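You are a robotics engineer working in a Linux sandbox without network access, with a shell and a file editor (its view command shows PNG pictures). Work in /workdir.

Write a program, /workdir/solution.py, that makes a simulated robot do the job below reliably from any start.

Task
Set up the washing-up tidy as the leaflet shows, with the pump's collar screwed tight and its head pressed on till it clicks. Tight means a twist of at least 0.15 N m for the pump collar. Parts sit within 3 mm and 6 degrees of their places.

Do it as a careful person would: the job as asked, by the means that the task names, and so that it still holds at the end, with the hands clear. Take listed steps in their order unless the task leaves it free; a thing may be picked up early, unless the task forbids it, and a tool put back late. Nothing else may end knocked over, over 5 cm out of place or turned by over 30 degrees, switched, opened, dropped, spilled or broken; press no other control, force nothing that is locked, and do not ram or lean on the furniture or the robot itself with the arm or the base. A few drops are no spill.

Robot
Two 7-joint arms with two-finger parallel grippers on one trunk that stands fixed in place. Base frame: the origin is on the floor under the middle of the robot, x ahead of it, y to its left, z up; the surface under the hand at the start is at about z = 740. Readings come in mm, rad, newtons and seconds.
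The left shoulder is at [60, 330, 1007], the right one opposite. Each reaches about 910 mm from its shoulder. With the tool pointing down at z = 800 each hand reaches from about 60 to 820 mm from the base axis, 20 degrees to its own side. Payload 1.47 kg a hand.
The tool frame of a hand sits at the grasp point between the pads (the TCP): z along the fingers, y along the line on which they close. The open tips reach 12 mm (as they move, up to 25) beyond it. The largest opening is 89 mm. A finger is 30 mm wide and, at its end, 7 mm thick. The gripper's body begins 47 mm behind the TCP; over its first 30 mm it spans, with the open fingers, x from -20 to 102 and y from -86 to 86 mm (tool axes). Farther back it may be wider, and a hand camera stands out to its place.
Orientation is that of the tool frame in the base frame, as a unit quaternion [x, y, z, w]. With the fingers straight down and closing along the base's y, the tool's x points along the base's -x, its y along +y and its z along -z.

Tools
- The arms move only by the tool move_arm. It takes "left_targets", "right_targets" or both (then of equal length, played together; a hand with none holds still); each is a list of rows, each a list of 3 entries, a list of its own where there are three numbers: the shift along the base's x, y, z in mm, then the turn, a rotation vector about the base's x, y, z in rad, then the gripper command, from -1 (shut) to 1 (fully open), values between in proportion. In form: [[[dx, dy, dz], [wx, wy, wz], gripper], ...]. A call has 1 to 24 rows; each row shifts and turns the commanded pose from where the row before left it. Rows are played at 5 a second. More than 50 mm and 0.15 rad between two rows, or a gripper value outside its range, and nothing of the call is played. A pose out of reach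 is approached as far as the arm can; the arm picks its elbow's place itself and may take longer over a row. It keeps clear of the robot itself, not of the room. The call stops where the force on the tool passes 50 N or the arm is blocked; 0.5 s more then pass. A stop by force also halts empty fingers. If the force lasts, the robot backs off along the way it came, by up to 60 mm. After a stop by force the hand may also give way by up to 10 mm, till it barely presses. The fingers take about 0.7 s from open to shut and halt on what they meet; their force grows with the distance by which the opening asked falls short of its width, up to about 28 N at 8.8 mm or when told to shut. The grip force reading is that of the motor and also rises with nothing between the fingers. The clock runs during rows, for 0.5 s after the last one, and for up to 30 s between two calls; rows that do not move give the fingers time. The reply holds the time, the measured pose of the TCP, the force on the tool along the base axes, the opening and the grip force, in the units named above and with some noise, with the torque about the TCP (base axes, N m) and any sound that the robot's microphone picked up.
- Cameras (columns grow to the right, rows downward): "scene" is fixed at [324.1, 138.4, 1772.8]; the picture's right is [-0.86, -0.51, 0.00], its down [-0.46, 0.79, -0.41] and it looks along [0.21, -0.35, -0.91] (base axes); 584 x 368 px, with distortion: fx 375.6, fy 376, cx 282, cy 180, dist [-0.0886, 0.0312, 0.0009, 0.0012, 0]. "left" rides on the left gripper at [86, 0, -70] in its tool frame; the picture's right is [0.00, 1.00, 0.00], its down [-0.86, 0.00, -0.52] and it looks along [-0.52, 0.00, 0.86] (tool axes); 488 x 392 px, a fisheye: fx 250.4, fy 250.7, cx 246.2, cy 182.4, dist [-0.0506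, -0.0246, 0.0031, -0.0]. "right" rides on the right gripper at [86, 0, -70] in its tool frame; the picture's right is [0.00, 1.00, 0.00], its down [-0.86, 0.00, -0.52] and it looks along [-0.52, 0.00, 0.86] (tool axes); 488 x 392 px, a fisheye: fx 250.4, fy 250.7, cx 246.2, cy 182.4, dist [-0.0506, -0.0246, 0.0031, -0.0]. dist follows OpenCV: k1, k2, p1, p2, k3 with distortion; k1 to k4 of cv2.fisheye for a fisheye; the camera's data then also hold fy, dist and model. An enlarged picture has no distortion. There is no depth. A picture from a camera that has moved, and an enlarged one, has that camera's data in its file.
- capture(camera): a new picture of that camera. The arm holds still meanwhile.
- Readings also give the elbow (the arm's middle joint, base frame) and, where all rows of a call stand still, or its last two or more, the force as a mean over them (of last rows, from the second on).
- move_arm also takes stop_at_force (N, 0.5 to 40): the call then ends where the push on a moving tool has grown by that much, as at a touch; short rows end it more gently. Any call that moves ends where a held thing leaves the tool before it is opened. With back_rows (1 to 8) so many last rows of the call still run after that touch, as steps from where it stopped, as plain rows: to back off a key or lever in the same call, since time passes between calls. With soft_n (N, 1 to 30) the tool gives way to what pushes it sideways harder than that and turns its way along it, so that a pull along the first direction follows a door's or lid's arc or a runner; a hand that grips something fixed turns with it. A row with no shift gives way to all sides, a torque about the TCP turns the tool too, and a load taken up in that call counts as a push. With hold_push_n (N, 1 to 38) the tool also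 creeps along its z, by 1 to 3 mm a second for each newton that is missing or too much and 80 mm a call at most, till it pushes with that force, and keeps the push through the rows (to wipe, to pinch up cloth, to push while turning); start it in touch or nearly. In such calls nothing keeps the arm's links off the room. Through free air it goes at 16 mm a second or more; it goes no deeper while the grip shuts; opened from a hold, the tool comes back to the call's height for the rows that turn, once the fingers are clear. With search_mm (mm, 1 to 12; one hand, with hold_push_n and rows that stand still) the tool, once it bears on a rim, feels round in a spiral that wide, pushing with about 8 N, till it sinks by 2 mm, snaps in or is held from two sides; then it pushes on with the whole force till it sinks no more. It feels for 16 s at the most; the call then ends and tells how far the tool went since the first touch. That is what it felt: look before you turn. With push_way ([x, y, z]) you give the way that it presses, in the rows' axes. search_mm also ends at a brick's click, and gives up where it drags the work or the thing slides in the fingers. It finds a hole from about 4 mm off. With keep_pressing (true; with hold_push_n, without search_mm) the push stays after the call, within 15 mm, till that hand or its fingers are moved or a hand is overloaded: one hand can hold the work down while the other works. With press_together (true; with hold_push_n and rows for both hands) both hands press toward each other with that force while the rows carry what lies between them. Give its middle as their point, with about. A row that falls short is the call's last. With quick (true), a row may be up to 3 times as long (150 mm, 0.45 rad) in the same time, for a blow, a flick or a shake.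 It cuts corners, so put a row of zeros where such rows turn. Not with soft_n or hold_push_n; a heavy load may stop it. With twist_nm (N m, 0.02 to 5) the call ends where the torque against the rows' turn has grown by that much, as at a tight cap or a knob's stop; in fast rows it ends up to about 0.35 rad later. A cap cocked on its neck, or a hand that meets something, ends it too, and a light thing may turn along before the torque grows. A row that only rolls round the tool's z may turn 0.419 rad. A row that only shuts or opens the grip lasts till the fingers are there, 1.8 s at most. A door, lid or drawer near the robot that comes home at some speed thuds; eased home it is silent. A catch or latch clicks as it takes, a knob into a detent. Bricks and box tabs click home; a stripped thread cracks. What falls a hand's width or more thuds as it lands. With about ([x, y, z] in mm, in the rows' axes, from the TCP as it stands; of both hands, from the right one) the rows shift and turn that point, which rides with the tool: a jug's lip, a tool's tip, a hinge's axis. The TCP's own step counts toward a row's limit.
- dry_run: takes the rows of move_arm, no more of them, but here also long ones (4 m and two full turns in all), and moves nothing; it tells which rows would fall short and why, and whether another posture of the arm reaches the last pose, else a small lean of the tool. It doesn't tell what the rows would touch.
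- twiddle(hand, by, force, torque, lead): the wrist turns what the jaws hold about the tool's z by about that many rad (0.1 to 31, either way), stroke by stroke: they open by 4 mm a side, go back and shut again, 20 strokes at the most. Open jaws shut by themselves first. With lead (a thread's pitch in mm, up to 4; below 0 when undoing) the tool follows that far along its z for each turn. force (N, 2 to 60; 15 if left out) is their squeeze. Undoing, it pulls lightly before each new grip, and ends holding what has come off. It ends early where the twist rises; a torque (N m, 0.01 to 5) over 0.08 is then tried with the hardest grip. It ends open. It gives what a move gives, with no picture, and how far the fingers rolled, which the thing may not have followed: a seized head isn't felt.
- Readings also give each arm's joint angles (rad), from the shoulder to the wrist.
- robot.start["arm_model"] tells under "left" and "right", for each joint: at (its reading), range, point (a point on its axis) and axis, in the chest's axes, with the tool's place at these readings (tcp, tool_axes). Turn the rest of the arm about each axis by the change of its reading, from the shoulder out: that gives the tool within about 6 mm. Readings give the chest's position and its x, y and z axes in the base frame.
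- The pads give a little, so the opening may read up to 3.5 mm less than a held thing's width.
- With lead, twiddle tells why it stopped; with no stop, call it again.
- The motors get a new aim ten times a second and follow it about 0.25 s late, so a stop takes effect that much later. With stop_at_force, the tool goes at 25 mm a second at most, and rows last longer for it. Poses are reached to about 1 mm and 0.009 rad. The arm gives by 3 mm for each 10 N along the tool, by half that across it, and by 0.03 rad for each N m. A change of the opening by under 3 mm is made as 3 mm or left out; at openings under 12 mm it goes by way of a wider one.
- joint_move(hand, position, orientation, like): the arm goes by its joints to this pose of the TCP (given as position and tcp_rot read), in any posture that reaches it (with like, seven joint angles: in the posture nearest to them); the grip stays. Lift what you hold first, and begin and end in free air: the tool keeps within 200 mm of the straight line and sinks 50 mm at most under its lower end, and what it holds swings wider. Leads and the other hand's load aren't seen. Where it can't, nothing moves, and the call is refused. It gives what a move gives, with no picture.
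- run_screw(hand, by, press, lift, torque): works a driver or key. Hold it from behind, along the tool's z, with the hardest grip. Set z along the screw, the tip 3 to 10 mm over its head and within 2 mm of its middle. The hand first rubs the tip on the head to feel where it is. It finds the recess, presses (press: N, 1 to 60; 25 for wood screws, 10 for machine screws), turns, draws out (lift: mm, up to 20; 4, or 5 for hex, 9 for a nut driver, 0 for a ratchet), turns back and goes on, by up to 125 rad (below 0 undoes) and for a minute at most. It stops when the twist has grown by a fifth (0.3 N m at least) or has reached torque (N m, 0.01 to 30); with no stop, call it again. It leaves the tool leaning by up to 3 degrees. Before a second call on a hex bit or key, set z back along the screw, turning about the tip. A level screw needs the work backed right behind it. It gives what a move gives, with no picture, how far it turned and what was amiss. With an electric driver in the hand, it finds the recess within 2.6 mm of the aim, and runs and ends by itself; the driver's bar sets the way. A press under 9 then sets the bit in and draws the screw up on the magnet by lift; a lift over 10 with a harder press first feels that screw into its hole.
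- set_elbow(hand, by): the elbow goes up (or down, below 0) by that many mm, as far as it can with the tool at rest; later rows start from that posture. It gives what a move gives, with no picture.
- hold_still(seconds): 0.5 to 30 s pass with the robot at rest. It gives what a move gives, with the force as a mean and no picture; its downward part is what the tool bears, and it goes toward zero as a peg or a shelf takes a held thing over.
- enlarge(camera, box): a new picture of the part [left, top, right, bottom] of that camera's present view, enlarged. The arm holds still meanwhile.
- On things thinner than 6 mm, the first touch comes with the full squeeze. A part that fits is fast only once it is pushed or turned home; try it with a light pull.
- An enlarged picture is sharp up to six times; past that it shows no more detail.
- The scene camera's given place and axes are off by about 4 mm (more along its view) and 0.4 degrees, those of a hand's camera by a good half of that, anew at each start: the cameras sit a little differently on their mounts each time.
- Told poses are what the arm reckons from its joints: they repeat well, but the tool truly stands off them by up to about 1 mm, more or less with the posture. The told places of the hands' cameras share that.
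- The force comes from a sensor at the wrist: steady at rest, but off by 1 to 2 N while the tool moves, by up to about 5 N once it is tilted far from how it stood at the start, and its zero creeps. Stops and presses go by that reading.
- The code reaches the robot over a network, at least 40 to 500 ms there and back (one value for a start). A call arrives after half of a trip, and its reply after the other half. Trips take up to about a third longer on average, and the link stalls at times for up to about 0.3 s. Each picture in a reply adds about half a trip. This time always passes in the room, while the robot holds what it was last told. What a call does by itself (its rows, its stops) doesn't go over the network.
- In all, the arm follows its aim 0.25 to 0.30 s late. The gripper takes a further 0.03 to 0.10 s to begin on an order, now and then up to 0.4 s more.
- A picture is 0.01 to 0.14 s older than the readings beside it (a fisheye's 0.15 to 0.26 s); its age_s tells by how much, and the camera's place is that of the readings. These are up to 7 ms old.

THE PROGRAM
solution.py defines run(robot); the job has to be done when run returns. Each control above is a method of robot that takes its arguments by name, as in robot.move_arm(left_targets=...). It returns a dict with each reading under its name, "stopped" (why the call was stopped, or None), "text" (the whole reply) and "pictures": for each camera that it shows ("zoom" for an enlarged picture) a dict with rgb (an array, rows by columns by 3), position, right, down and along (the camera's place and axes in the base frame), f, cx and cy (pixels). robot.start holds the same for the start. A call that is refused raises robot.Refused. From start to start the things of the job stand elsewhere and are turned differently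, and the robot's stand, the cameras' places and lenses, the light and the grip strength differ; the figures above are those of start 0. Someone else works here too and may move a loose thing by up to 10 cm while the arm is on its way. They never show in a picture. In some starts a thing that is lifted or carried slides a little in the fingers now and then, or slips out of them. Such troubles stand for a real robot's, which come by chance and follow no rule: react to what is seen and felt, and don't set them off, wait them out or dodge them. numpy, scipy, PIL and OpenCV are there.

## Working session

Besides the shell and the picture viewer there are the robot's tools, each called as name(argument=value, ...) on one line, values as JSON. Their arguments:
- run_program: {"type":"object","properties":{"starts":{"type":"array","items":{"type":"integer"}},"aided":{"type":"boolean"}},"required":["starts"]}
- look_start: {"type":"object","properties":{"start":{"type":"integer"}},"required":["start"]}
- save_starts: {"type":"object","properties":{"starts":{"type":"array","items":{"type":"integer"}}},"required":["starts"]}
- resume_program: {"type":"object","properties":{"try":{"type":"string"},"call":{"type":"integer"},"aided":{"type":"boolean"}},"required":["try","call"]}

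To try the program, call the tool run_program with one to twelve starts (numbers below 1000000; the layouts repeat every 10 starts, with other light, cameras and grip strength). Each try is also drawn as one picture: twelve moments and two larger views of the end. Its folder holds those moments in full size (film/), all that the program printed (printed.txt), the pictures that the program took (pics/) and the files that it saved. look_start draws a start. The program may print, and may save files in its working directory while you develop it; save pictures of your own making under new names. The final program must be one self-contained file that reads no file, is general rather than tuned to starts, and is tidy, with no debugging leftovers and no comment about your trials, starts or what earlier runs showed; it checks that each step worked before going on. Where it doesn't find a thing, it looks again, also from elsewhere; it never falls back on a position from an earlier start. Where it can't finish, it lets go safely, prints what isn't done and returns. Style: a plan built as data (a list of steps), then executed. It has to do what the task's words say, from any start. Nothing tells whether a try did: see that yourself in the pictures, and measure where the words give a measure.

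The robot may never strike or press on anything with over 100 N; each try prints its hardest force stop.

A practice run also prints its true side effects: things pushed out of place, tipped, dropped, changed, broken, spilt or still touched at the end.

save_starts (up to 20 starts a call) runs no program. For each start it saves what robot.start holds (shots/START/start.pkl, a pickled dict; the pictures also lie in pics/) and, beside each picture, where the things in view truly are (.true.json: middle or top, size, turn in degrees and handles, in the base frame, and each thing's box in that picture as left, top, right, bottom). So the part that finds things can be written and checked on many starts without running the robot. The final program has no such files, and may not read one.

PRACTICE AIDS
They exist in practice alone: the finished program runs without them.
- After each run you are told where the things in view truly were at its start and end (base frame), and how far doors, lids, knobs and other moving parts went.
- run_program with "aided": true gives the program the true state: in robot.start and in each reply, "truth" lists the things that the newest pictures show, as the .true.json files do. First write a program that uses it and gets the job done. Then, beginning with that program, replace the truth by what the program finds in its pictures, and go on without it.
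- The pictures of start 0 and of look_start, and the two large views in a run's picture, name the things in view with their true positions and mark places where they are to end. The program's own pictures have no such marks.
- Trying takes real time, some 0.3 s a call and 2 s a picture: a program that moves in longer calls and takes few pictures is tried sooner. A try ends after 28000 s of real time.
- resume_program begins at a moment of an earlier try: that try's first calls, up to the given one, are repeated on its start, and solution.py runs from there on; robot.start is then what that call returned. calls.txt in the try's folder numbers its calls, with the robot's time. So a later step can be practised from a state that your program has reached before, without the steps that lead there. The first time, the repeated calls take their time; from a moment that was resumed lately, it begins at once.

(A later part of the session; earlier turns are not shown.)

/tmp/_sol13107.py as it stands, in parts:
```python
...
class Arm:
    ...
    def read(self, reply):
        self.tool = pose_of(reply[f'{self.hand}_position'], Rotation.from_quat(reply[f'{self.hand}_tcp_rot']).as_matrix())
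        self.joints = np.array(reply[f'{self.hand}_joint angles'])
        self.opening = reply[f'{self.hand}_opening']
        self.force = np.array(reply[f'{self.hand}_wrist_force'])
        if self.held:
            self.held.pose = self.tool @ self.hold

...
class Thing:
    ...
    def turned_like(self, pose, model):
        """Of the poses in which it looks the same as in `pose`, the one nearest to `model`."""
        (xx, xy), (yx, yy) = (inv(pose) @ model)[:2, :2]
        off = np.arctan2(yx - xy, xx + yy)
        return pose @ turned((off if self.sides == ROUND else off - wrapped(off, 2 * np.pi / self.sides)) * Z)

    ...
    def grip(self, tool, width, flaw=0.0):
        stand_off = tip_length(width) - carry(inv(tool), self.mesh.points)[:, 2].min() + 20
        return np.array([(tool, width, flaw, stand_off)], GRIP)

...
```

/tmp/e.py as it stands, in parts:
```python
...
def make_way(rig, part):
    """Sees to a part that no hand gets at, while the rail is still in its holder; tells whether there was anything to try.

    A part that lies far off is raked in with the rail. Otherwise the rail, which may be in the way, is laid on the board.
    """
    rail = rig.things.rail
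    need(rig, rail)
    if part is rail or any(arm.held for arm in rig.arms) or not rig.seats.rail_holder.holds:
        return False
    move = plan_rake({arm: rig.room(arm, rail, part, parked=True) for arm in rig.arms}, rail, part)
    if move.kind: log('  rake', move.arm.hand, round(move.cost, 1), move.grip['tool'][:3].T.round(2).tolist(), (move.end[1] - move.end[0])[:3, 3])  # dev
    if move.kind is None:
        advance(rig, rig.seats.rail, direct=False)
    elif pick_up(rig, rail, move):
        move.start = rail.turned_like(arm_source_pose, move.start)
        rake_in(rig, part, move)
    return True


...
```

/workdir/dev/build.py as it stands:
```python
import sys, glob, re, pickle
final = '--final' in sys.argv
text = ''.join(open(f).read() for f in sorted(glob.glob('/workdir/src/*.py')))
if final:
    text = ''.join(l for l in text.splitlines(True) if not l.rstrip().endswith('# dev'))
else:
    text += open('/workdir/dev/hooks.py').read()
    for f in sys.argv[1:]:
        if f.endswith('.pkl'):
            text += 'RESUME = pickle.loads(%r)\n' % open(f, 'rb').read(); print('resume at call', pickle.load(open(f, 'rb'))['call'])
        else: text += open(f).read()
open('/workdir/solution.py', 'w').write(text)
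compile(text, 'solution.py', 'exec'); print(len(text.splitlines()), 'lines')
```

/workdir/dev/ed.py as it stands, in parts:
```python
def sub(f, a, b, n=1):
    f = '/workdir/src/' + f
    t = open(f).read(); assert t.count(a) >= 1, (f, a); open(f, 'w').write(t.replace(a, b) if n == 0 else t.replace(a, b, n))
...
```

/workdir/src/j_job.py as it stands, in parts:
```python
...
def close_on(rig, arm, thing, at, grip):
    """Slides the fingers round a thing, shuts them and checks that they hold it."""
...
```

```bash
cd /workdir; export OMP_NUM_THREADS=1 OPENBLAS_NUM_THREADS=1; python3 - <<'EOF'
t=open('/tmp/e.py').read()
t=t.replace("        move.start = rail.turned_like(arm_source_pose, move.start)\n","")
t+='''
sub(f, """    close_on(rig, arm, thing, thing.pose @ grip['tool'], grip)
    rise =""", """    move.start = thing.pose
    close_on(rig, arm, thing, move.start @ grip['tool'], grip)
    rise =""")
'''
open('/tmp/e.py','w').write(t)
EOF
python3 /tmp/e.py; python3 dev/build.py runs/056_start145/state7.pkl; python3 dev/lint.py
```

```text
resume at call 313
2411 lines
unused top: ['NAMES', 'run']
stored only: set()
unused local meddle {'seat', 'attempt'}
shadows __init__ {'corners'}
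shadows hidden {'corners'}
UNDEFINED room {'parked'}
longest line 17960 over 140: 21
['                MERITS[id(pose)] = merit  # dev', '        for guess in guesses: note(self, guess)  # dev', '        if guesses: show(best or guesses[0], self.views, self.bodies, best is None)  # dev', "            log('   refused', control, refusal)  # dev", '        watch_reply(self, control, arguments, reply)  # dev', "        if np.abs(arm.joints - joints).max() > 0.25: log('   posture', np.round(joints, 2), 'got', arm.joints)  # dev", "                log('  seek', thing.name, [(carry(p, thing.mesh.middle).round().tolist(), round(float(MERITS[id(p)]), 2)) for p in poses[:3]])  # dev", '    show(guess, views, [])  # dev', "    for arm in rig.arms: log('   mount', np.round(twist_between(np.eye(4), arm.mount, np.zeros(3)) * [1, 1, 1, 57.3, 57.3, 57.3], 2))  # dev", '    for guess in guesses: show(guess, views, others + [g.body for g in guesses if g is not guess], guess.score < KEPT)  # dev', "    log('   seated miss', np.round(seat.miss * [1, 1, 1, 57.3, 57.3, 57.3], 1), seat.holds, 'askew', np.round(seat.askew[3:] / DEG, 1))  # dev", "    log('   gripped', arm.opening, 'of', grip['width'], 'off', np.round(twist_between(at, arm.tool, np.zeros(3))[:3], 1), 'force', arm.force)  # dev", "        log('   changed', np.round(change, 2))  # dev", "    log('   bears at', np.round(twist_between(at, arm.tool, np.zeros(3)) * [1, 1, 1, 57.3, 57.3, 57.3], 1), 'force', arm.force)  # dev", "        log('   miss', np.round(miss * [1, 1, 1, 57.3, 57.3, 57.3], 1))  # dev", "        log('   push', np.round((arm.tool - touch)[:3, 3], 1), arm.force - unloaded, rig.clicks)  # dev", "            log('   ease', np.round((arm.tool - touch)[:3, 3], 1), arm.force - unloaded)  # dev", '        at = meddle(at, seat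, len(asides))  # dev', "    log('  move', part.name, describe(move))  # dev", "    if move.kind: log('  rake', move.arm.hand, round(move.cost, 1), move.grip['tool'][:3].T.round(2).tolist(), (move.end[1] - move.end[0])[:3, 3])  # dev", '    for seat in seats:  # dev', "        log('   final', seat.part.name, np.round(seat.miss * [1, 1, 1, 57.3, 57.3, 57.3], 1), seat.holds, seat.part in unseen)  # dev", "            if not isinstance(setback, Setback): log('>>> CRASH', traceback.format_exc())  # dev", '    robot = Counted(robot)  # dev', '    rig = maybe_resumed(rig)  # dev', '        if skip_step(rig, done, step): continue  # dev', '            verdict(rig)  # dev', '    verdict(rig)  # dev', 'import pickle, time, re, os, traceback', "        pickle.dump(dict(name=g.thing.name, pose=g.pose, views=[v.raw for v in views], poses={k: t.pose for k, t in vars(LAST['rig'].things).items()}, mounts={a.hand: a.mount for a in LAST['rig'].arms}, whites={a.hand: a.white for a in LAST['rig'].arms}), open('fits/%03d.pkl' % n, 'wb'))", "    pickle.dump(st, open('state%d.pkl' % k, 'wb')); log('STEP', k, step.title, 'call', rig.robot.n, 't', LAST.get('t'), 'cpu %.0f' % time.process_time())", 'RESUME = pickle.loads(b\'\\x80\\x04\\x95\\n\\x1c\\x00\\x00\\x00\\x00\\x00\\x00}\\x94(\\x8c\\x05poses\\x94}\\x94(\\x8c\\x04tray\\x94\\x8c\\x16numpy._core.multiarray\\x94\\x8c\\x0c_reconstruct\\x94\\x93\\x94\\x8c\\x05numpy\\x94\\x8c\\x07ndarray\\x94\\x93\\x94K\\x00\\x85\\x94C\\x01b\\x94\\x87\\x94R\\x94(K\\x01K\\x04K\\x04\\x86\\x94h\\x07\\x8c\\x05dtype\\x94\\x93\\x94\\x8c\\x02f8\\x94\\x89\\x88\\x87\\x94R\\x94(K\\x03\\x8c\\x01<\\x94NNNJ\\xff\\xff\\xff\\xffJ\\xff\\xff\\xff\\xffK\\x00t\\x94b\\x89C\\x80\\x99Uo\\x84#c|\\xbfU\\xb1\\xd7\\xa1\\xcd\\xff\\xef?\\xbe\\xbd\\xf5UM%\\t\\xbf\\x9e\\xf8\\xc7\\x80\\xe0\\x19\\x83@u\\x86\\x80\\xcc\\xcc\\xff\\xef\\xbf\\x8c\\x7f\\xb2D.c|\\xbf\\xcc\\xc2G\\xe2z>M\\xbf\\xb3\\xc1.d\\x1c\\xcbV\\xc0\\xbe$\\t\\xad\\x16AM\\xbf\\xb6\\xc6\\x19q\\xfc\\xe6\\x05?\\xcb#\\x94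)\\xff\\xff\\xef?\\x81\\xb7%G\\xc1q\\x87@\\x00\\x00\\x00\\x00\\x00\\x00\\x00\\x00\\x00\\x00\\x00\\x00\\x00\\x00\\x00\\x00\\x00\\x00\\x00\\x00\\x00\\x00\\x00\\x00\\x00\\x00\\x00\\x00\\x00\\x00\\xf0?\\x94t\\x94b\\x8c\\x05board\\x94h\\x06h\\tK\\x00\\x85\\x94h\\x0b\\x87\\x94R\\x94(K\\x01K\\x04K\\x04\\x86\\x94h\\x13\\x89C\\x80\\x862;\\xcd\\xdc_w\\xbf\\x02j\\xb1\\xad\\xd6\\xff\\xef?&\\xf1v\\x80%me\\xbf\\xf8\\xee\\x10n:\\xdd\\x83@6\\xa0\\xafq\\xdd\\xff\\xef\\xbf\\x04\\x9bZi!^w\\xbf\\x81_{*\\x86\\xecD?\\xba|\\x9e\\x86\\x95SV\\xc0\\x02<\\x11V?oD?\\xcf\\x82\\xb3\\xb4\\xb2te?6y0f\\xf8\\xff\\xef?X\\x80\\xc5\\x1a\\xc7\\x1d\\x87@\\x00\\x00\\x00\\x00\\x00\\x00\\x00\\x00\\x00\\x00\\x00\\x00\\x00\\x00\\x00\\x00\\x00\\x00\\x00\\x00\\x00\\x00\\x00\\x00\\x00\\x00\\x00\\x00\\x00\\x00\\xf0?\\x94t\\x94b\\x8c\\x07leaflet\\x94h\\x06h\\tK\\x00\\x85\\x94h\\x0b\\x87\\x94R\\x94(K\\x01K\\x04K\\x04\\x86\\x94h\\x13\\x89C\\x80"\\x1d\\xa6\\xef\\x9bbd\\xbf|\\x85\\x04Ig\\xff\\xef?G\\x9b\\xab\\xed\\x18/\\x88?D\\xc9\\xf3v\\x97\\x0b\\x89@\\x92\\xe8\\xe2H\\xe2\\xff\\xef\\xbf!\\xed\\t\\x99\\xba\\xd6d\\xbfZ\\xbd\\r\\x97o\\\'s?\\x90\\x02\\x0f\\xa6\\xe0\\xd2r\\xc0\\x0e3V\\x9d\\x93Fs?\\x1ab\\xac\\xa2\\xe8(\\x88\\xbf\\x04\\x05\\xe1\\xd8V\\xff\\xef?\\xe0\\xba\\xc7\\x0c\\xbc-\\x87@\\x00\\x00\\x00\\x00\\x00\\x00\\x00\\x00\\x00\\x00\\x00\\x00\\x00\\x00\\x00\\x00\\x00\\x00\\x00\\x00\\x00\\x00\\x00\\x00\\x00\\x00\\x00\\x00\\x00\\x00\\xf0?\\x94t\\x94b\\x8c\\x06cradle\\x94h\\x06h\\tK\\x00\\x85\\x94h\\x0b\\x87\\x94R\\x94(K\\x01K\\x04K\\x04\\x86\\x94h\\x13\\x89C\\x80\\xcd\\xe3\\xd1\\x83\\xd0K1?\\xc6\\x86\\x8cz\\xdb\\xff\\xef\\xbf\\x17\\xb0\\x87\\x1f\\x1b&x\\xbf>\\x86\\xf6$\\xeb\\xb0\\x82@9\\xb0\\\\\\xfe\\xfc\\xff\\xef?]\\x05}\\xbc+\\xf11?S\\x1b\\xbf\\xdf\\x97`[\\xbf\\xcb\\x99D\\xb7}\\xe4V\\xc0^8\\x1b\\xc0=g[?I\\xfeLy\\xa2%x\\xbf\\x0b+\\xb7\\x9f\\xd8\\xff\\xef?\\xc8&\\xdf\\xcc\\xf9\\xba\\x87@\\x00\\x00\\x00\\x00\\x00\\x00\\x00\\x00\\x00\\x00\\x00\\x00\\x00\\x00\\x00\\x00\\x00\\x00\\x00\\x00\\x00\\x00\\x00\\x00\\x00\\x00\\x00\\x00\\x00\\x00\\xf0?\\x94t\\x94b\\x8c\\x04dish\\x94h\\x06h\\tK\\x00\\x85\\x94h\\x0b\\x87\\x94R\\x94(K\\x01K\\x04K\\x04\\x86\\x94h\\x13\\x89C\\x80\\xc1Y\\xad\\xd6\\xd7\\x99\\xdf\\xbfu\\x16\\xa7\\xd0\\xb9\\xd3\\xeb\\xbfcIP\\x8ac\\xe8.?\\xed\\xed$AF\\xae\\x82@6\\r\\x0b\\xa3\\xb9\\xd3\\xeb?\\xf4i\\xe3\\x12\\xd8\\x99\\xdf\\xbf\\xa9\\xb0a\\xc0\\xe459\\xbf\\xa2*\\x81\\x99i\\x9de\\xc0\\xfc\\xb1\\xcd\\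xd1\\xb4\\x8d=?\\xcb\\x01Tk\\xa4\\xb2\\xef>M\\xb6Y\\xc9\\xff\\xff\\xef?\\xac\\xb1h\\x11$\\xbd\\x87@\\x00\\x00\\x00\\x00\\x00\\x00\\x00\\x00\\x00\\x00\\x00\\x00\\x00\\x00\\x00\\x00\\x00\\x00\\x00\\x00\\x00\\x00\\x00\\x00\\x00\\x00\\x00\\x00\\x00\\x00\\xf0?\\x94t\\x94b\\x8c\\x05brush\\x94h\\x06h\\tK\\x00\\x85\\x94h\\x0b\\x87\\x94R\\x94(K\\x01K\\x04K\\x04\\x86\\x94h\\x13\\x89C\\x80a\\xfbU1\\xc9x\\xe6?\\xeb\\xe9\\x044\\xdd\\xc7\\xe6?\\xbb\\xf8\\xf8\\x00\\x8bT~\\xbf\\x06\\xeb\\x16\\xb5\\x8c\\xb5\\x82@\\x94\\x82\\x8f\\x92\\xec\\xc7\\xe6\\xbf3\\r\\xda-\\x05y\\xe6?\\xe9k\\xf0\\x0f\\x7f\\xd5`?\\x0e\\xae\\xf9\\xac\\xc1\\x9be\\xc0R\\xdak\\xda\\xc9J{?\\xbd\\xea\\x9cH\\xe9\\\\o?\\x0c_t\\x13\\xc2\\xff\\xef?\\x8e\\x8d\\xa2\\x82\\x06\\xec\\x87@\\x00\\x00\\x00\\x00\\x00\\x00\\x00\\x00\\x00\\x00\\x00\\x00\\x00\\x00\\x00\\x00\\x00\\x00\\x00\\x00\\x00\\x00\\x00\\x00\\x00\\x00\\x00\\x00\\x00\\x00\\xf0?\\x94t\\x94b\\x8c\\x05flask\\x94h\\x06h\\tK\\x00\\x85\\x94h\\x0b\\x87\\x94R\\x94(K\\x01K\\x04K\\x04\\x86\\x94h\\x13\\x89C\\x80\\xfaEW\\x9b\\x9f\\x99p\\xbf\\xb3\\xfd\\xbdI\\xee\\xff\\xef?5\\xf1c\\\'\\x99aF?\\xfe\\x80"d\\xaa\\x19\\x83@\\xdc\\xfeY\\xc7\\xed\\xff\\xef\\xbf\\xf0\\x84;\\xc1Q\\x9ap\\xbfh9\\x88\\x15\\xc1\\xe2O?\\t\\x83P\\xc1\\xfb\\xb9\\x1f\\xc0\\xd1\\x18\\\\\\xe6\\xe8\\xf9O?u\\x0c`\\x81w@F\\xbf\\xfa-\\x98\\x84\\xfe\\xff\\xef?1L\\x0e\\x9a-\\xce\\x87@\\x00\\x00\\x00\\x00\\x00\\x00\\x00\\x00\\x00\\x00\\x00\\x00\\x00\\x00\\x00\\x00\\x00\\x00\\x00\\x00\\x00\\x00\\x00\\x00\\x00\\x00\\x00\\x00\\x00\\x00\\xf0?\\x94t\\x94b\\x8c\\x06barrel\\x94h\\x06h\\tK\\x00\\x85\\x94h\\x0b\\x87\\x94R\\x94(K\\x01K\\x04K\\x04\\x86\\x94h\\x13\\x89C\\x80\\xa5\\x00qG\\xc3H\\xd0\\xbf\\x14\\xf9b\\x1ac\\xf2\\xee\\xbf+C\\xbb\\x85s\\xb3\\x15\\xbf\\x05\\xc6\\x00\\xc7Z\\x19\\x83@\\xb4\\xa2k\\x1ac\\xf2\\xee?I\\xf4\\xa8=\\xc3H\\xd0\\xbf\\xb0\\x19\\xe2B\\xd4\\xf2\\x1b\\xbfr8[]\\xc6\\x9f"\\xc0\\xa9\\x9f(\\xfb\\xd0\\x81\\x15?3V\\xb0"\\x18\\x19\\x1c\\xbf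 \\xf2\\x1b\\xfb\\xff\\xff\\xef?\\x7fm\\x95\\x94WC\\x88@\\x00\\x00\\x00\\x00\\x00\\x00\\x00\\x00\\x00\\x00\\x00\\x00\\x00\\x00\\x00\\x00\\x00\\x00\\x00\\x00\\x00\\x00\\x00\\x00\\x00\\x00\\x00\\x00\\x00\\x00\\xf0?\\x94t\\x94b\\x8c\\x06collar\\x94h\\x06h\\tK\\x00\\x85\\x94h\\x0b\\x87\\x94R\\x94(K\\x01K\\x04K\\x04\\x86\\x94h\\x13\\x89C\\x80#N\\x11\\xc8\\x1a\\xa4\\xdf\\xbf\\xab\\xc8Pt\\xcf\\xd0\\xeb\\xbf\\x00\\x00\\x00\\x00\\x00\\x00\\x00\\x00\\xdb\\xd6\\x9e\\x02K\\x19\\x83@\\xab\\xc8Pt\\xcf\\xd0\\xeb?$N\\x11\\xc8\\x1a\\xa4\\xdf\\xbf\\x00\\x00\\x00\\x00\\x00\\x00\\x00\\x00\\x84^\\xe9\\xf8\\xd9\\xa4"\\xc0\\x00\\x00\\x00\\x00\\x00\\x00\\x00\\x00\\x00\\x00\\x00\\x00\\x00\\x00\\x00\\x00\\xff\\xff\\xff\\xff\\xff\\xff\\xef?<\\xb7#\\x94W+\\x8b@\\x00\\x00\\x00\\x00\\x00\\x00\\x00\\x00\\x00\\x00\\x00\\x00\\x00\\x00\\x00\\x00\\x00\\x00\\x00\\x00\\x00\\x00\\x00\\x00\\x00\\x00\\x00\\x00\\x00\\x00\\xf0?\\x94t\\x94b\\x8c\\x04head\\x94h\\x06h\\tK\\x00\\x85\\x94h\\x0b\\x87\\x94R\\x94(K\\x01K\\x04K\\x04\\x86\\x94h\\x13\\x89C\\x80\\x86\\xec\\xd3\\x90p\\xc1\\xef?0\\xf2\\xc4|\\r\\x93\\xbf?\\x80\\xb7wv\\xdb\\x7f\\\\\\xbf\\xf0\\xfd\\xff\\xd0\\xeb\\xd5\\x8a@r8 \\xe2\\x08\\x93\\xbf\\xbfP\\x1f\\xac\\xc2s\\xc1\\xef?\\xee\\xc2;d\\xcaV1?K\\xbdb\\x1a\\xec\\xa53\\xc0\\xb17\\xd1\\xe7\\x04\\xd1\\\\?l\\x7f\\x06\\xaf\\xe4+\\t\\xbf\\x9f\\xb3\\xfd\\xc0\\xfc\\xff\\xef?(\\xaa\\x0bcW&\\x87@\\x00\\x00\\x00\\x00\\x00\\x00\\x00\\x00\\x00\\x00\\x00\\x00\\x00\\x00\\x00\\x00\\x00\\x00\\x00\\x00\\x00\\x00\\x00\\x00\\x00\\x00\\x00\\x00\\x00\\x00\\xf0?\\x94t\\x94b\\x8c\\x04rail\\x94h\\x06h\\tK\\x00\\x85\\x94h\\x0b\\x87\\x94R\\x94(K\\x01K\\x04K\\x04\\x86\\x94h\\x13\\x89C\\x80\\xa7iZ|\\x1d[v\\xbf\\x9c\\x04?a\\xb5\\xff\\xef?*~"\\x04\\x96Xz?\\x95\\x1cv\\x0bx\\x8b\\x87@\\xe9wvW\\xcc\\xff\\xef\\xbf\\xad#\\x07\\r-=v\\xbf<\\xe5\\xa0\\xd438r\\xbfw\\xf5\\xc6Z\\xea\\x07Y\\xc0tp\\x15\\xcej\\x13r\\xbf\\xb8\\xb7\\xaf\\x84\\xe0qz\\xbfQ\\xae\\xb3\\xde\\xbf\\xff\\xef?E\\xf5\\x14{\\xe5\\x92\\x87@\\x00\\x00\\x00\\x00\\x00\\x00\\x00\\x00\\x00\\x00\\x00\\x00\\x00\\x00\\x00\\x00\\x00\\x00\\x00\\x00\\x00\\x00\\x00\\x00\\x00\\x00\\x00\\x00\\x00\\x00\\xf0?\\x94t\\x94bu\\x8c\\x05lasts\\x94}\\x94(h\\x03Nh\\x18Nh\\x1fNh&Nh-Nh4Nh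;NhBNhINhPNhWNu\\x8c\\x06riders\\x94}\\x94(h\\x03]\\x94(\\x8c\\rsponge cradle\\x94\\x8c\\nbrush dish\\x94h;eh\\x18]\\x94h\\x1f]\\x94h&]\\x94h-]\\x94\\x8c\\npalm brush\\x94ah4]\\x94h;]\\x94\\x8c\\x0bpump barrel\\x94ahB]\\x94\\x8c\\x0bpump collar\\x94ahI]\\x94hP]\\x94hW]\\x94u\\x8c\\x06mounts\\x94]\\x94(h\\x06h\\tK\\x00\\x85\\x94h\\x0b\\x87\\x94R\\x94(K\\x01K\\x04K\\x04\\x86\\x94h\\x13\\x89C\\x80\\xb4\\xf6\\xea\\x9d\\xdf\\xff\\xef?K\\xadb\\x8d\\x01\\xa0v\\xbf\\x80/\\x8bB\\x9f\\xf9C\\xbf\\xec\\x11\\xdeG\\xc2\\xd0\\xf4?1q\\xae\\x05\\xdb\\x9fv?j\\x08\\x08\\xf3\\xdf\\xff\\xef?|\\xff\\xbe\\xb4\\xe2\\x0c/\\xbf\\x88\\x8eP\\xb7M\\x10\\xe3?59\\xb9O\\x85\\x04D?\\x90\\xa9\\x88\\x14\\xc8\\x9b.?4>/\\x8d\\xff\\xff\\xef?i\\xec2\\x1dU\\x9d\\xf3\\xbf\\x00\\x00\\x00\\x00\\x00\\x00\\x00\\x00\\x00\\x00\\x00\\x00\\x00\\x00\\x00\\x00\\x00\\x00\\x00\\x00\\x00\\x00\\x00\\x00\\x00\\x00\\x00\\x00\\x00\\x00\\xf0?\\x94t\\x94bh\\x06h\\tK\\x00\\x85\\x94h\\x0b\\x87\\x94R\\x94(K\\x01K\\x04K\\x04\\x86\\x94h\\x13\\x89C\\x80!S\\x81`\\xce\\xff\\xef?I/jRe|w\\xbf\\xfd\\xdb#>\\xf2"o\\xbf\\x02B\\x99\\x13\\xb6\\xc7\\x94?\\xfd&E\\xab{\\x89w?\\x94\\x94J\\x16\\xd2\\xff\\xef?\\xc0\\xe2\\xa6\\xc4\\xc2\\xe0j?\\xe9M\\xef\\xb9\\xdd\\xad\\xf7?\\xe4\\xd6\\x82\\x81Q\\xfbn?\\x97\\xf1\\xa2\\xdef\\x0ek\\xbf\\xe2\\xbdS\\x90\\xe5\\xff\\xef?=@A\\xd9\\x8d\\x0c\\x06\\xc0\\x00\\x00\\x00\\x00\\x00\\x00\\x00\\x00\\x00\\x00\\x00\\x00\\x00\\x00\\x00\\x00\\x00\\x00\\x00\\x00\\x00\\x00\\x00\\x00\\x00\\x00\\x00\\x00\\x00\\x00\\xf0?\\x94t\\x94be\\x8c\\x06whites\\x94]\\x94(h\\x06h\\tK\\x00\\x85\\x94h\\x0b\\x87\\x94R\\x94(K\\x01K\\x03\\x85\\x94h\\x10\\x8c\\x02f4\\x94\\x89\\x88\\x87\\x94R\\x94(K\\x03h\\x14NNNJ\\xff\\xff\\xff\\xffJ\\xff\\xff\\xff\\xffK\\x00t\\x94b\\x89C\\x0c\\x8d`\\xd0B(_\\xbeB\\xd0\\xa6\\xa9B\\x94t\\x94bh\\x06h\\tK\\x00\\x85\\x94h\\x0b\\x87\\x94R\\x94(K\\x01K\\x03\\x85\\x94h\\x88\\x89C\\x0c\\x0eK\\xcdB\\xda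]\\xcdBp\\x08\\xc1B\\x94t\\x94be\\x8c\\x06orders\\x94]\\x94(G?\\xa7E\\xd1t]\\x17@G?\\xa7E\\xd1t]\\x17@e\\x8c\\x06joints\\x94]\\x94(h\\x06h\\tK\\x00\\x85\\x94h\\x0b\\x87\\x94R\\x94(K\\x01K\\x07\\x85\\x94h\\x13\\x89C8\\x9e\\xef\\xa7\\xc6K7\\xd9?\\xc7K7\\x89A`\\xe5?h\\x91\\xed|?5\\xce?q=\\n\\xd7\\xa3p\\xf3?\\x8f\\xc2\\xf5(\\\\\\x8f\\xc2\\xbf\\xfc\\xa9\\xf1\\xd2Mb\\xf4?\\xa4p=\\n\\xd7\\xa3\\xd0\\xbf\\x94t\\x94bh\\x06h\\tK\\x00\\x85\\x94h\\x0b\\x87\\x94R\\x94(K\\x01K\\x07\\x85\\x94h\\x13\\x89C8Zd;\\xdfO\\x8d\\x97?9\\xb4\\xc8v\\xbe\\x9f\\xca\\xbf\\xfc\\xa9\\xf1\\xd2Mb\\x90\\xbf\\x1f\\x85\\xebQ\\xb8\\x1e\\x01@\\xfa~j\\xbct\\x93\\xe8?\\xa4p=\\n\\xd7\\xa3\\xf0?\\x00\\x00\\x00\\x00\\x00\\x00\\xfa?\\x94t\\x94be\\x8c\\x04call\\x94M9\\x01\\x8c\\x04step\\x94K\\x07\\x8c\\x05start\\x94}\\x94(\\x8c\\x07stopped\\x94N\\x8c\\x04text\\x94X\\xb7\\x02\\x00\\x00t: 0.0\\nleft_position: [372.3, 121.0, 1111.9]\\nleft_tcp_rot: [0.0, 1.0, 0.0, 0.001]\\nleft_wrist_force: [0.0, 0.0, 0.0]\\nleft_torque: [0.0, 0.0, 0.0]\\nleft_opening: 88.8\\nleft_grasp_force: 0.0\\nleft_joint angles: [1.054, -0.365, -0.367, 1.962, -0.129, 1.52, -2.428]\\nleft_elbow: [47.0, 390.0, 1298.0]\\nright_position: [381.8, -261.6, 1094.0]\\nright_tcp_rot: [0.0, 1.0, 0.001, 0.0]\\nright_wrist_force: [0.0, 0.0, 0.0]\\nright_torque: [0.0, 0.0, 0.0]\\nright_opening: 88.8\\nright_grasp_force: 0.1\\nright_joint angles: [1.299, -0.759, -0.703, 2.117, -0.463, 1.641, -2.431]\\nright_elbow: [47.1, -504.9, 1246.9]\\nchest position: [-0.1, -0.0, 1006.9]\\nchest axes: [[1.0, 0.0004, 0.0], [-0.0004, 1.0, 0.0], [0.0, 0.0, 1.0]]\\x94\\x8c\\x01t\\x94G\\x00\\x00\\x00\\x00\\x00\\x00\\x00\\x00\\x8c\\rleft_position\\x94]\\x94(G@wD\\xcc\\xcc\\xcc\\xcc\\xcdG@^@\\x00\\x00\\x00\\x00\\x00G@\\x91_\\x99\\x99\\x99\\x99\\x9ae\\x8c\\x0cleft_tcp_rot\\x94]\\x94(G\\x00\\x00\\x00\\x00\\x00\\x00\\x00\\x00G?\\xf0\\x00\\x00\\x00\\x00\\x00\\x00G\\x00\\x00\\x00\\x00\\x00\\x00\\x00\\x00G?PbM\\xd2\\xf1\\xa9\\xfce\\x8c\\x10left_wrist_force\\x94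]\\x94(G\\x00\\x00\\x00\\x00\\x00\\x00\\x00\\x00G\\x00\\x00\\x00\\x00\\x00\\x00\\x00\\x00G\\x00\\x00\\x00\\x00\\x00\\x00\\x00\\x00e\\x8c\\x0bleft_torque\\x94]\\x94(G\\x00\\x00\\x00\\x00\\x00\\x00\\x00\\x00G\\x00\\x00\\x00\\x00\\x00\\x00\\x00\\x00G\\x00\\x00\\x00\\x00\\x00\\x00\\x00\\x00e\\x8c\\x0cleft_opening\\x94G@V333333\\x8c\\x10left_grasp_force\\x94G\\x00\\x00\\x00\\x00\\x00\\x00\\x00\\x00\\x8c\\x11left_joint angles\\x94]\\x94(G?\\xf0\\xdd/\\x1a\\x9f\\xbewG\\xbf\\xd7\\\\(\\xf5\\xc2\\x8f\\\\G\\xbf\\xd7|\\xed\\x91hr\\xb0G?\\xffdZ\\x1c\\xac\\x081G\\xbf\\xc0\\x83\\x12n\\x97\\x8dPG?\\xf8Q\\xeb\\x85\\x1e\\xb8RG\\xc0\\x03l\\x8bC\\x95\\x81\\x06e\\x8c\\nleft_elbow\\x94]\\x94(G@G\\x80\\x00\\x00\\x00\\x00\\x00G@x`\\x00\\x00\\x00\\x00\\x00G@\\x94H\\x00\\x00\\x00\\x00\\x00e\\x8c\\x0eright_position\\x94]\\x94(G@w\\xdc\\xcc\\xcc\\xcc\\xcc\\xcdG\\xc0pY\\x99\\x99\\x99\\x99\\x9aG@\\x91\\x18\\x00\\x00\\x00\\x00\\x00e\\x8c\\rright_tcp_rot\\x94]\\x94(G\\x00\\x00\\x00\\x00\\x00\\x00\\x00\\x00G?\\xf0\\x00\\x00\\x00\\x00\\x00\\x00G?PbM\\xd2\\xf1\\xa9\\xfcG\\x00\\x00\\x00\\x00\\x00\\x00\\x00\\x00e\\x8c\\x11right_wrist_force\\x94]\\x94(G\\x00\\x00\\x00\\x00\\x00\\x00\\x00\\x00G\\x00\\x00\\x00\\x00\\x00\\x00\\x00\\x00G\\x00\\x00\\x00\\x00\\x00\\x00\\x00\\x00e\\x8c\\x0cright_torque\\x94]\\x94(G\\x00\\x00\\x00\\x00\\x00\\x00\\x00\\x00G\\x00\\x00\\x00\\x00\\x00\\x00\\x00\\x00G\\x00\\x00\\x00\\x00\\x00\\x00\\x00\\x00e\\x8c\\rright_opening\\x94G@V333333\\x8c\\x11right_grasp_force\\x94G?\\xb9\\x99\\x99\\x99\\x99\\x99\\x9a\\x8c\\x12right_joint angles\\x94]\\x94(G?\\xf4\\xc8\\xb49X\\x10bG\\xbf\\xe8I\\xba^5?}G\\xbf\\xe6~\\xf9\\xdb"\\xd0\\xe5G@\\x00\\xef\\x9d\\xb2-\\x0eVG\\xbf\\xdd\\xa1\\xca\\xc0\\x83\\x12oG?\\xfaA\\x897K\\xc6\\xa8G\\xc0\\x03r\\xb0 \\xc4\\x9b\\xa6e\\x8c\\x0bright_elbow\\x94]\\x94(G@G\\x8c\\xcc\\xcc\\xcc\\xcc\\xcdG\\xc0\\x7f\\x8efffffG@\\x93{\\x99\\x99\\x99\\x99\\x9ae\\x8c\\x0echest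 position\\x94]\\x94(G\\xbf\\xb9\\x99\\x99\\x99\\x99\\x99\\x9aG\\x80\\x00\\x00\\x00\\x00\\x00\\x00\\x00G@\\x8fw33333e\\x8c\\nchest axes\\x94]\\x94(]\\x94(G?\\xf0\\x00\\x00\\x00\\x00\\x00\\x00G?:6\\xe2\\xeb\\x1cC-G\\x00\\x00\\x00\\x00\\x00\\x00\\x00\\x00e]\\x94(G\\xbf:6\\xe2\\xeb\\x1cC-G?\\xf0\\x00\\x00\\x00\\x00\\x00\\x00G\\x00\\x00\\x00\\x00\\x00\\x00\\x00\\x00e]\\x94(G\\x00\\x00\\x00\\x00\\x00\\x00\\x00\\x00G\\x00\\x00\\x00\\x00\\x00\\x00\\x00\\x00G?\\xf0\\x00\\x00\\x00\\x00\\x00\\x00ee\\x8c\\tarm_model\\x94}\\x94(\\x8c\\x04left\\x94}\\x94(\\x8c\\x02at\\x94]\\x94(G?\\xf0\\xdb\\r\\xd8/\\xd7^G\\xbf\\xd7R\\xa8C\\x80\\x88QG\\xbf\\xd7oTK\\xb1\\xaf:G?\\xffd\\xc2\\xf87\\xb4\\xa2G\\xbf\\xc0q`\\x95l\\roG?\\xf8V8\\x86YJ\\xf5G\\xc0\\x03j@\\x0f\\xba\\x88\\\'e\\x8c\\x05range\\x94]\\x94(]\\x94(G\\xc0\\x08oD\\x91)\\x88\\x90G@\\x08oD\\x91)\\x88\\x90e]\\x94(G\\xc0\\x002V\\xff\\xc1\\x15\\xdfG@\\x00y\\xd5\\xe4\\xa3\\x83\\\'e]\\x94(G\\xc0\\x08oD\\x91)\\x88\\x90G@\\x08oD\\x91)\\x88\\x90e]\\x94(G\\xbf\\xaa\\xce\\xee\\x0f<\\xb3\\xe5G@\\tE\\xbc\\x01\\xa3n/e]\\x94(G\\xc0\\x08oD\\x91)\\x88\\x90G@\\x08oD\\x91)\\x88\\x90e]\\x94(G\\xbf\\xfa\\x87i\\xec,\\xe4eG@\\x08\\xda\\x80If{_e]\\x94(G\\xc0\\x08oD\\x91)\\x88\\x90G@\\x08oD\\x91)\\x88\\x90ee\\x8c\\x05point\\x94]\\x94(]\\x94(G@N\\x00\\x00\\x00\\x00\\x00\\x00G@t\\xa0\\x00\\x00\\x00\\x00\\x00G\\x00\\x00\\x00\\x00\\x00\\x00\\x00\\x00e]\\x94(G@N\\x00\\x00\\x00\\x00\\x00\\x00G@t\\xa0\\x00\\x00\\x00\\x00\\x00G\\x00\\x00\\x00\\x00\\x00\\x00\\x00\\x00e]\\x94(G@ \\xcc\\xcc\\xcc\\xcc\\xcc\\xcdG@zL\\xcc\\xcc\\xcc\\xcc\\xcdG@q\\x1c\\xcc\\xcc\\xcc\\xcc\\xcde]\\x94(G@G\\xa6fffffG@xd\\xcc\\xcc\\xcc\\xcc\\xcdG@r333333e]\\x94(G@s\\xac\\xcc\\xcc\\xcc\\xcc\\xcdG@eY\\x99\\x99\\x99\\x99\\x9aG@u\\xf4\\xcc\\xcc\\xcc\\xcc\\xcde]\\x94(G@s\\xac\\xcc\\xcc\\xcc\\xcc\\xcdG@eY\\x99\\x99\\x99\\x99\\x9aG@u\\xf4\\xcc\\xcc\\xcc\\xcc\\xcde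]\\x94(G@wD\\xcc\\xcc\\xcc\\xcc\\xcdG@^9\\x99\\x99\\x99\\x99\\x9aG@o\\xcc\\xcc\\xcc\\xcc\\xcc\\xcdee\\x8c\\x04axis\\x94]\\x94(]\\x94(G\\x00\\x00\\x00\\x00\\x00\\x00\\x00\\x00G\\x00\\x00\\x00\\x00\\x00\\x00\\x00\\x00G\\xbf\\xf0\\x00\\x00\\x00\\x00\\x00\\x00e]\\x94(G?\\xeb\\xd0|\\x84\\xb5\\xdc\\xc6G?\\xdf\\xa5\\xe3S\\xf7\\xce\\xd9G\\x00\\x00\\x00\\x00\\x00\\x00\\x00\\x00e]\\x94(G?\\xc6\\x8d\\xb8\\xba\\xc7\\x10\\xcbG\\xbf\\xd3\\xd3\\xc3a\\x13@OG\\xbf\\xed\\xe5\\xc9\\x1d\\x14\\xe3\\xbde]\\x94(G?\\xe4\\xad\\xab\\x9fU\\x9b=G?\\xe8\\x14z\\xe1G\\xae\\x14G\\xbf\\xc0U2a|\\x1b\\xdae]\\x94(G\\xbf\\xe8\\x1eOv_\\xd8\\xaeG?\\xe4\\xf9\\xdb"\\xd0\\xe5`G?\\xa8\\xef4\\xd6\\xa1a\\xe5e]\\x94(G?\\xe4\\xff\\x97$tS\\x8fG?\\xe8$\\xdd/\\x1a\\x9f\\xbeG?:6\\xe2\\xeb\\x1cC-e]\\x94(G\\xbfR\\x05\\xbc\\x01\\xa3n/G?:6\\xe2\\xeb\\x1cC-G?\\xf0\\x00\\x00\\x00\\x00\\x00\\x00ee\\x8c\\x06slides\\x94]\\x94(\\x89\\x89\\x89\\x89\\x89\\x89\\x89e\\x8c\\x03tcp\\x94]\\x94(G@wFfffffG@^333333G@Z&fffffe\\x8c\\ttool_axes\\x94]\\x94(]\\x94(G\\xbf\\xf0\\x00\\x00\\x00\\x00\\x00\\x00G?S\\xa9*0U2aG\\xbfR\\x05\\xbc\\x01\\xa3n/e]\\x94(G?S\\xa9*0U2aG?\\xf0\\x00\\x00\\x00\\x00\\x00\\x00G\\xbf:6\\xe2\\xeb\\x1cC-e]\\x94(G?R\\x05\\xbc\\x01\\xa3n/G\\xbf:6\\xe2\\xeb\\x1cC-G\\xbf\\xf0\\x00\\x00\\x00\\x00\\x00\\x00eeu\\x8c\\x05right\\x94}\\x94(h\\xd1]\\x94(G?\\xf4\\xc8\\xe8\\xa7\\x1d\\xe6\\x9bG\\xbf\\xe8E\\xcb\\xbc+\\x94\\xd9G\\xbf\\xe6\\x86DR?g\\xf5G@\\x00\\xef\\x15a\\x91\\x14\\x90G\\xbf\\xdd\\x8b\\x82\\x7f\\xa1\\xa0\\xcfG?\\xfa?\\xf0Ew\\xd9UG\\xc0\\x03q\\xc42\\xcaW\\xa8eh\\xd3]\\x94(]\\x94(G\\xc0\\x08oD\\x91)\\x88\\x90G@\\x08oD\\x91)\\x88\\x90e]\\x94(G\\xc0\\x002V\\xff\\xc1\\x15\\xdfG@\\x00y\\xd5\\xe4\\xa3\\x83\\\'e]\\x94(G\\xc0\\x08oD\\x91)\\x88\\x90G@\\x08oD\\x91)\\x88\\x90e]\\x94(G\\xbf\\xaa\\xce\\xee\\x0f<\\xb3\\xe5G@\\tE\\xbc\\x01\\xa3n/e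]\\x94(G\\xc0\\x08oD\\x91)\\x88\\x90G@\\x08oD\\x91)\\x88\\x90e]\\x94(G\\xbf\\xfa\\x87i\\xec,\\xe4eG@\\x08\\xda\\x80If{_e]\\x94(G\\xc0\\x08oD\\x91)\\x88\\x90G@\\x08oD\\x91)\\x88\\x90eeh\\xdc]\\x94(]\\x94(G@N\\x00\\x00\\x00\\x00\\x00\\x00G\\xc0t\\xa0\\x00\\x00\\x00\\x00\\x00G\\x00\\x00\\x00\\x00\\x00\\x00\\x00\\x00e]\\x94(G@N\\x00\\x00\\x00\\x00\\x00\\x00G\\xc0t\\xa0\\x00\\x00\\x00\\x00\\x00G\\x00\\x00\\x00\\x00\\x00\\x00\\x00\\x00e]\\x94(G@\\x17\\x99\\x99\\x99\\x99\\x99\\x9aG\\xc0\\x80a\\x99\\x99\\x99\\x99\\x9aG@j\\x96fffffe]\\x94(G@G333333G\\xc0\\x7f\\x94\\xcc\\xcc\\xcc\\xcc\\xcdG@n\\x06fffffe]\\x94(G@tA\\x99\\x99\\x99\\x99\\x9aG\\xc0s{33333G@t\\xdc\\xcc\\xcc\\xcc\\xcc\\xcde]\\x94(G@tA\\x99\\x99\\x99\\x99\\x9aG\\xc0s{33333G@t\\xdc\\xcc\\xcc\\xcc\\xcc\\xcde]\\x94(G@w\\xdb33333G\\xc0p^fffffG@m\\x9c\\xcc\\xcc\\xcc\\xcc\\xcdeeh\\xe5]\\x94(]\\x94(G\\x00\\x00\\x00\\x00\\x00\\x00\\x00\\x00G\\x00\\x00\\x00\\x00\\x00\\x00\\x00\\x00G?\\xf0\\x00\\x00\\x00\\x00\\x00\\x00e]\\x94(G\\xbf\\xee\\xd3Z\\x85\\x87\\x93\\xdeG?\\xd1-w1\\x8f\\xc5\\x05G\\x00\\x00\\x00\\x00\\x00\\x00\\x00\\x00e]\\x94(G\\xbf\\xc7\\xa0\\xf9\\tk\\xb9\\x8cG\\xbf\\xe54\\xd6\\xa1a\\xe4\\xf7G?\\xe79\\xc0\\xeb\\xed\\xfaDe]\\x94(G\\xbf\\xe3w1\\x8f\\xc5\\x04\\x81G?\\xe5\\x06\\xf6\\x94Fs\\x82G?\\xdc~($\\x0bx\\x03e]\\x94(G?\\xe8-\\xe0\\r\\x1bqvG?\\xe4\\xd6\\xa1a\\xe4\\xf7fG?\\xb2@\\xb7\\x804m\\xc6e]\\x94(G\\xbf\\xe4\\xe4\\x8e\\x8aq\\xdejG?\\xe8=p\\xa3\\xd7\\n=G?M}\\xbfH\\x7f\\xcb\\x92e]\\x94(G?C\\xa9*0U2aG?[\\xdaQ\\x19\\xce\\x07_G\\xbf\\xf0\\x00\\x00\\x00\\x00\\x00\\x00eeh\\xee]\\x94(\\x89\\x89\\x89\\x89\\x89\\x89\\x89eh\\xf0]\\x94(G@w\\xdc\\xcc\\xcc\\xcc\\xcc\\xcdG\\xc0pY\\x99\\x99\\x99\\x99\\x9aG@U\\xc6fffffeh\\xf2]\\x94(]\\x94(G\\xbf\\xf0\\x00\\x00\\x00\\x00\\x00\\x00G\\xbf:6\\xe2\\xeb\\x1cC-G\\xbfC\\xa9*0U2ae]\\x94(G\\xbf:6\\xe2\\xeb\\x1cC-G?\\xf0\\x00\\x00\\x00\\x00\\x00\\x00G?[\\xdaQ\\x19\\xce\\x07_e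]\\x94(G?C\\xa9*0U2aG?[\\xdaQ\\x19\\xce\\x07_G\\xbf\\xf0\\x00\\x00\\x00\\x00\\x00\\x00eeuuu\\x8c\\x04lens\\x94}\\x94(\\x8c\\x04left\\x94}\\x94(\\x8c\\x08position\\x94h\\x06h\\tK\\x00\\x85\\x94h\\x0b\\x87\\x94R\\x94(K\\x01K\\x03\\x85\\x94h\\x13\\x89C\\x18\\xcd\\xcc\\xcc\\xcc\\xcc\\xe4q@\\xcd\\xcc\\xcc\\xcc\\xccL^@\\xcd\\xcc\\xcc\\xcc\\xccv\\x92@\\x94t\\x94b\\x8c\\x05right\\x94h\\x06h\\tK\\x00\\x85\\x94h\\x0b\\x87\\x94R\\x94(K\\x01K\\x03\\x85\\x94h\\x13\\x89C\\x18_\\x07\\xce\\x19Q\\xda[?\\x00\\x00\\x00\\x00\\x00\\x00\\xf0?\\xc7\\xba\\xb8\\x8d\\x06\\xf0F\\xbf\\x94t\\x94b\\x8c\\x04down\\x94h\\x06h\\tK\\x00\\x85\\x94h\\x0b\\x87\\x94R\\x94(K\\x01K\\x03\\x85\\x94h\\x13\\x89C\\x18z6\\xab>W[\\xeb?/n\\xa3\\x01\\xbc\\x05R\\xbf\\xed\\x9e<,\\xd4\\x9a\\xe0?\\x94t\\x94b\\x8c\\x05along\\x94h\\x06h\\tK\\x00\\x85\\x94h\\x0b\\x87\\x94R\\x94(K\\x01K\\x03\\x85\\x94h\\x13\\x89C\\x18\\xed\\x9e<,\\xd4\\x9a\\xe0?\\xfa~j\\xbct\\x93X\\xbfz6\\xab>W[\\xeb\\xbf\\x94t\\x94b\\x8c\\x01f\\x94G@oL\\xcc\\xcc\\xcc\\xcc\\xcd\\x8c\\x02cx\\x94G@n\\xc6fffff\\x8c\\x02cy\\x94G@f\\xcc\\xcc\\xcc\\xcc\\xcc\\xcd\\x8c\\x02fy\\x94G@oVfffff\\x8c\\x04dist\\x94h\\x06h\\tK\\x00\\x85\\x94h\\x0b\\x87\\x94R\\x94(K\\x01K\\x04\\x85\\x94h\\x13\\x89C c\\xeeZB>\\xe8\\xa9\\xbf\\x8d(\\xed\\r\\xbe0\\x99\\xbf\\x13a\\xc3\\xd3+ei?\\x00\\x00\\x00\\x00\\x00\\x00\\x00\\x80\\x94t\\x94b\\x8c\\x05model\\x94\\x8c\\x07fisheye\\x94\\x8c\\x05age_s\\x94G?\\xc8Q\\xeb\\x85\\x1e\\xb8R\\x8c\\x03rgb\\x94h\\x06h\\tK\\x00\\x85\\x94h\\x0b\\x87\\x94R\\x94(K\\x01M\\x88\\x01M\\xe8\\x01K\\x00\\x87\\x94h\\x13\\x89C\\x00\\x94t\\x94bu\\x8c\\x05right\\x94}\\x94(\\x8c\\x08position\\x94h\\x06h\\tK\\x00\\x85\\x94h\\x0b\\x87\\x94R\\x94(K\\x01K\\x03\\x85\\x94h\\x13\\x89C\\x18fffff~r@\\x00\\x00\\x00\\x00\\x00Pp\\xc0333333\\x92@\\x94t\\x94b\\x8c\\x05right\\x94h\\x06h\\tK\\x00\\x85\\x94h\\x0b\\x87\\x94R\\x94(K\\x01K\\x03\\x85\\x94h\\x13\\x89C\\x18-C\\x1c\\xeb\\xe26*?\\x00\\x00\\x00\\x00\\x00\\x00\\xf0?a2U0*\\xa9S?\\x94t\\x94b\\x8c\\x04down\\x94h\\x06h\\tK\\x00\\x85\\x94h\\x0b\\x87\\x94R\\x94(K\\x01K\\x03\\x85\\x94h\\x13\\x89C\\x18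 A\\xf1c\\xcc]\\xeb?\\x92\\xcb\\x7fH\\xbf}M\\xbf\\xa0\\x89\\xb0\\xe1\\xe9\\x95\\xe0?\\x94t\\x94b\\x8c\\x05along\\x94h\\x06h\\tK\\x00\\x85\\x94h\\x0b\\x87\\x94R\\x94(K\\x01K\\x03\\x85\\x94h\\x13\\x89C\\x18\\xa0\\x89\\xb0\\xe1\\xe9\\x95\\xe0?\\x92\\xcb\\x7fH\\xbf}M? A\\xf1c\\xcc]\\xeb\\xbf\\x94t\\x94bj8\\x01\\x00\\x00G@oL\\xcc\\xcc\\xcc\\xcc\\xcd\\x8c\\x02cx\\x94G@n\\xc6fffff\\x8c\\x02cy\\x94G@f\\xcc\\xcc\\xcc\\xcc\\xcc\\xcd\\x8c\\x02fy\\x94G@oVfffff\\x8c\\x04dist\\x94h\\x06h\\tK\\x00\\x85\\x94h\\x0b\\x87\\x94R\\x94(K\\x01K\\x04\\x85\\x94h\\x13\\x89C c\\xeeZB>\\xe8\\xa9\\xbf\\x8d(\\xed\\r\\xbe0\\x99\\xbf\\x13a\\xc3\\xd3+ei?\\x00\\x00\\x00\\x00\\x00\\x00\\x00\\x80\\x94t\\x94b\\x8c\\x05model\\x94\\x8c\\x07fisheye\\x94\\x8c\\x05age_s\\x94G?\\xcf\\x9d\\xb2-\\x0eV\\x04jF\\x01\\x00\\x00h\\x06h\\tK\\x00\\x85\\x94h\\x0b\\x87\\x94R\\x94(K\\x01M\\x88\\x01M\\xe8\\x01K\\x00\\x87\\x94h\\x13\\x89jK\\x01\\x00\\x00t\\x94buuu.\')']
```

resume_program(try="056_start145", call=313)

```text
start 145: the program ran to its end; ended at 828 s after 103 calls; force stops 0; side effects: none; picture: runs/057_start145/film.png
truly, at the start (base frame, mm): sponge cradle middle [481.0, -45.0, 767.0], turned -85.0 degrees; brush dish middle [666.0, -305.0, 763.0], turned -90.0 degrees; palm brush middle [745.0, -281.0, 786.0], turned -127.0 degrees; square flask middle [638.0, 88.0, 810.0], turned 23.0 degrees; pump barrel middle [701.0, 95.0, 823.0], turned -90.0 degrees; cloth rail middle [754.0, -100.0, 823.0], turned -90.0 degrees; pump collar middle [711.0, -160.0, 759.0], turned -88.0 degrees; pump head middle [876.0, -21.0, 751.0], turned -7.0 degrees; tidy tray middle [611.0, -90.0, 762.0], turned -90.0 degrees
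truly, at the end (base frame, mm): sponge cradle middle [598.0, -90.0, 780.0], turned -90.0 degrees; brush dish middle [599.0, -172.0, 772.0], turned -15.0 degrees; palm brush middle [599.0, -172.0, 800.0], turned 122.0 degrees; square flask middle [611.0, -8.0, 819.0], turned 91.0 degrees; pump barrel middle [611.0, -8.0, 843.0], turned -114.0 degrees; cloth rail middle [648.0, -125.0, 828.0], turned -90.0 degrees; pump collar middle [611.0, -8.0, 876.0], turned -139.0 degrees; pump head middle [611.0, -26.0, 914.0], turned -90.0 degrees
press the pump head on till it clicks: the pump head is not where it was
The washing-up tidy is set up.
```

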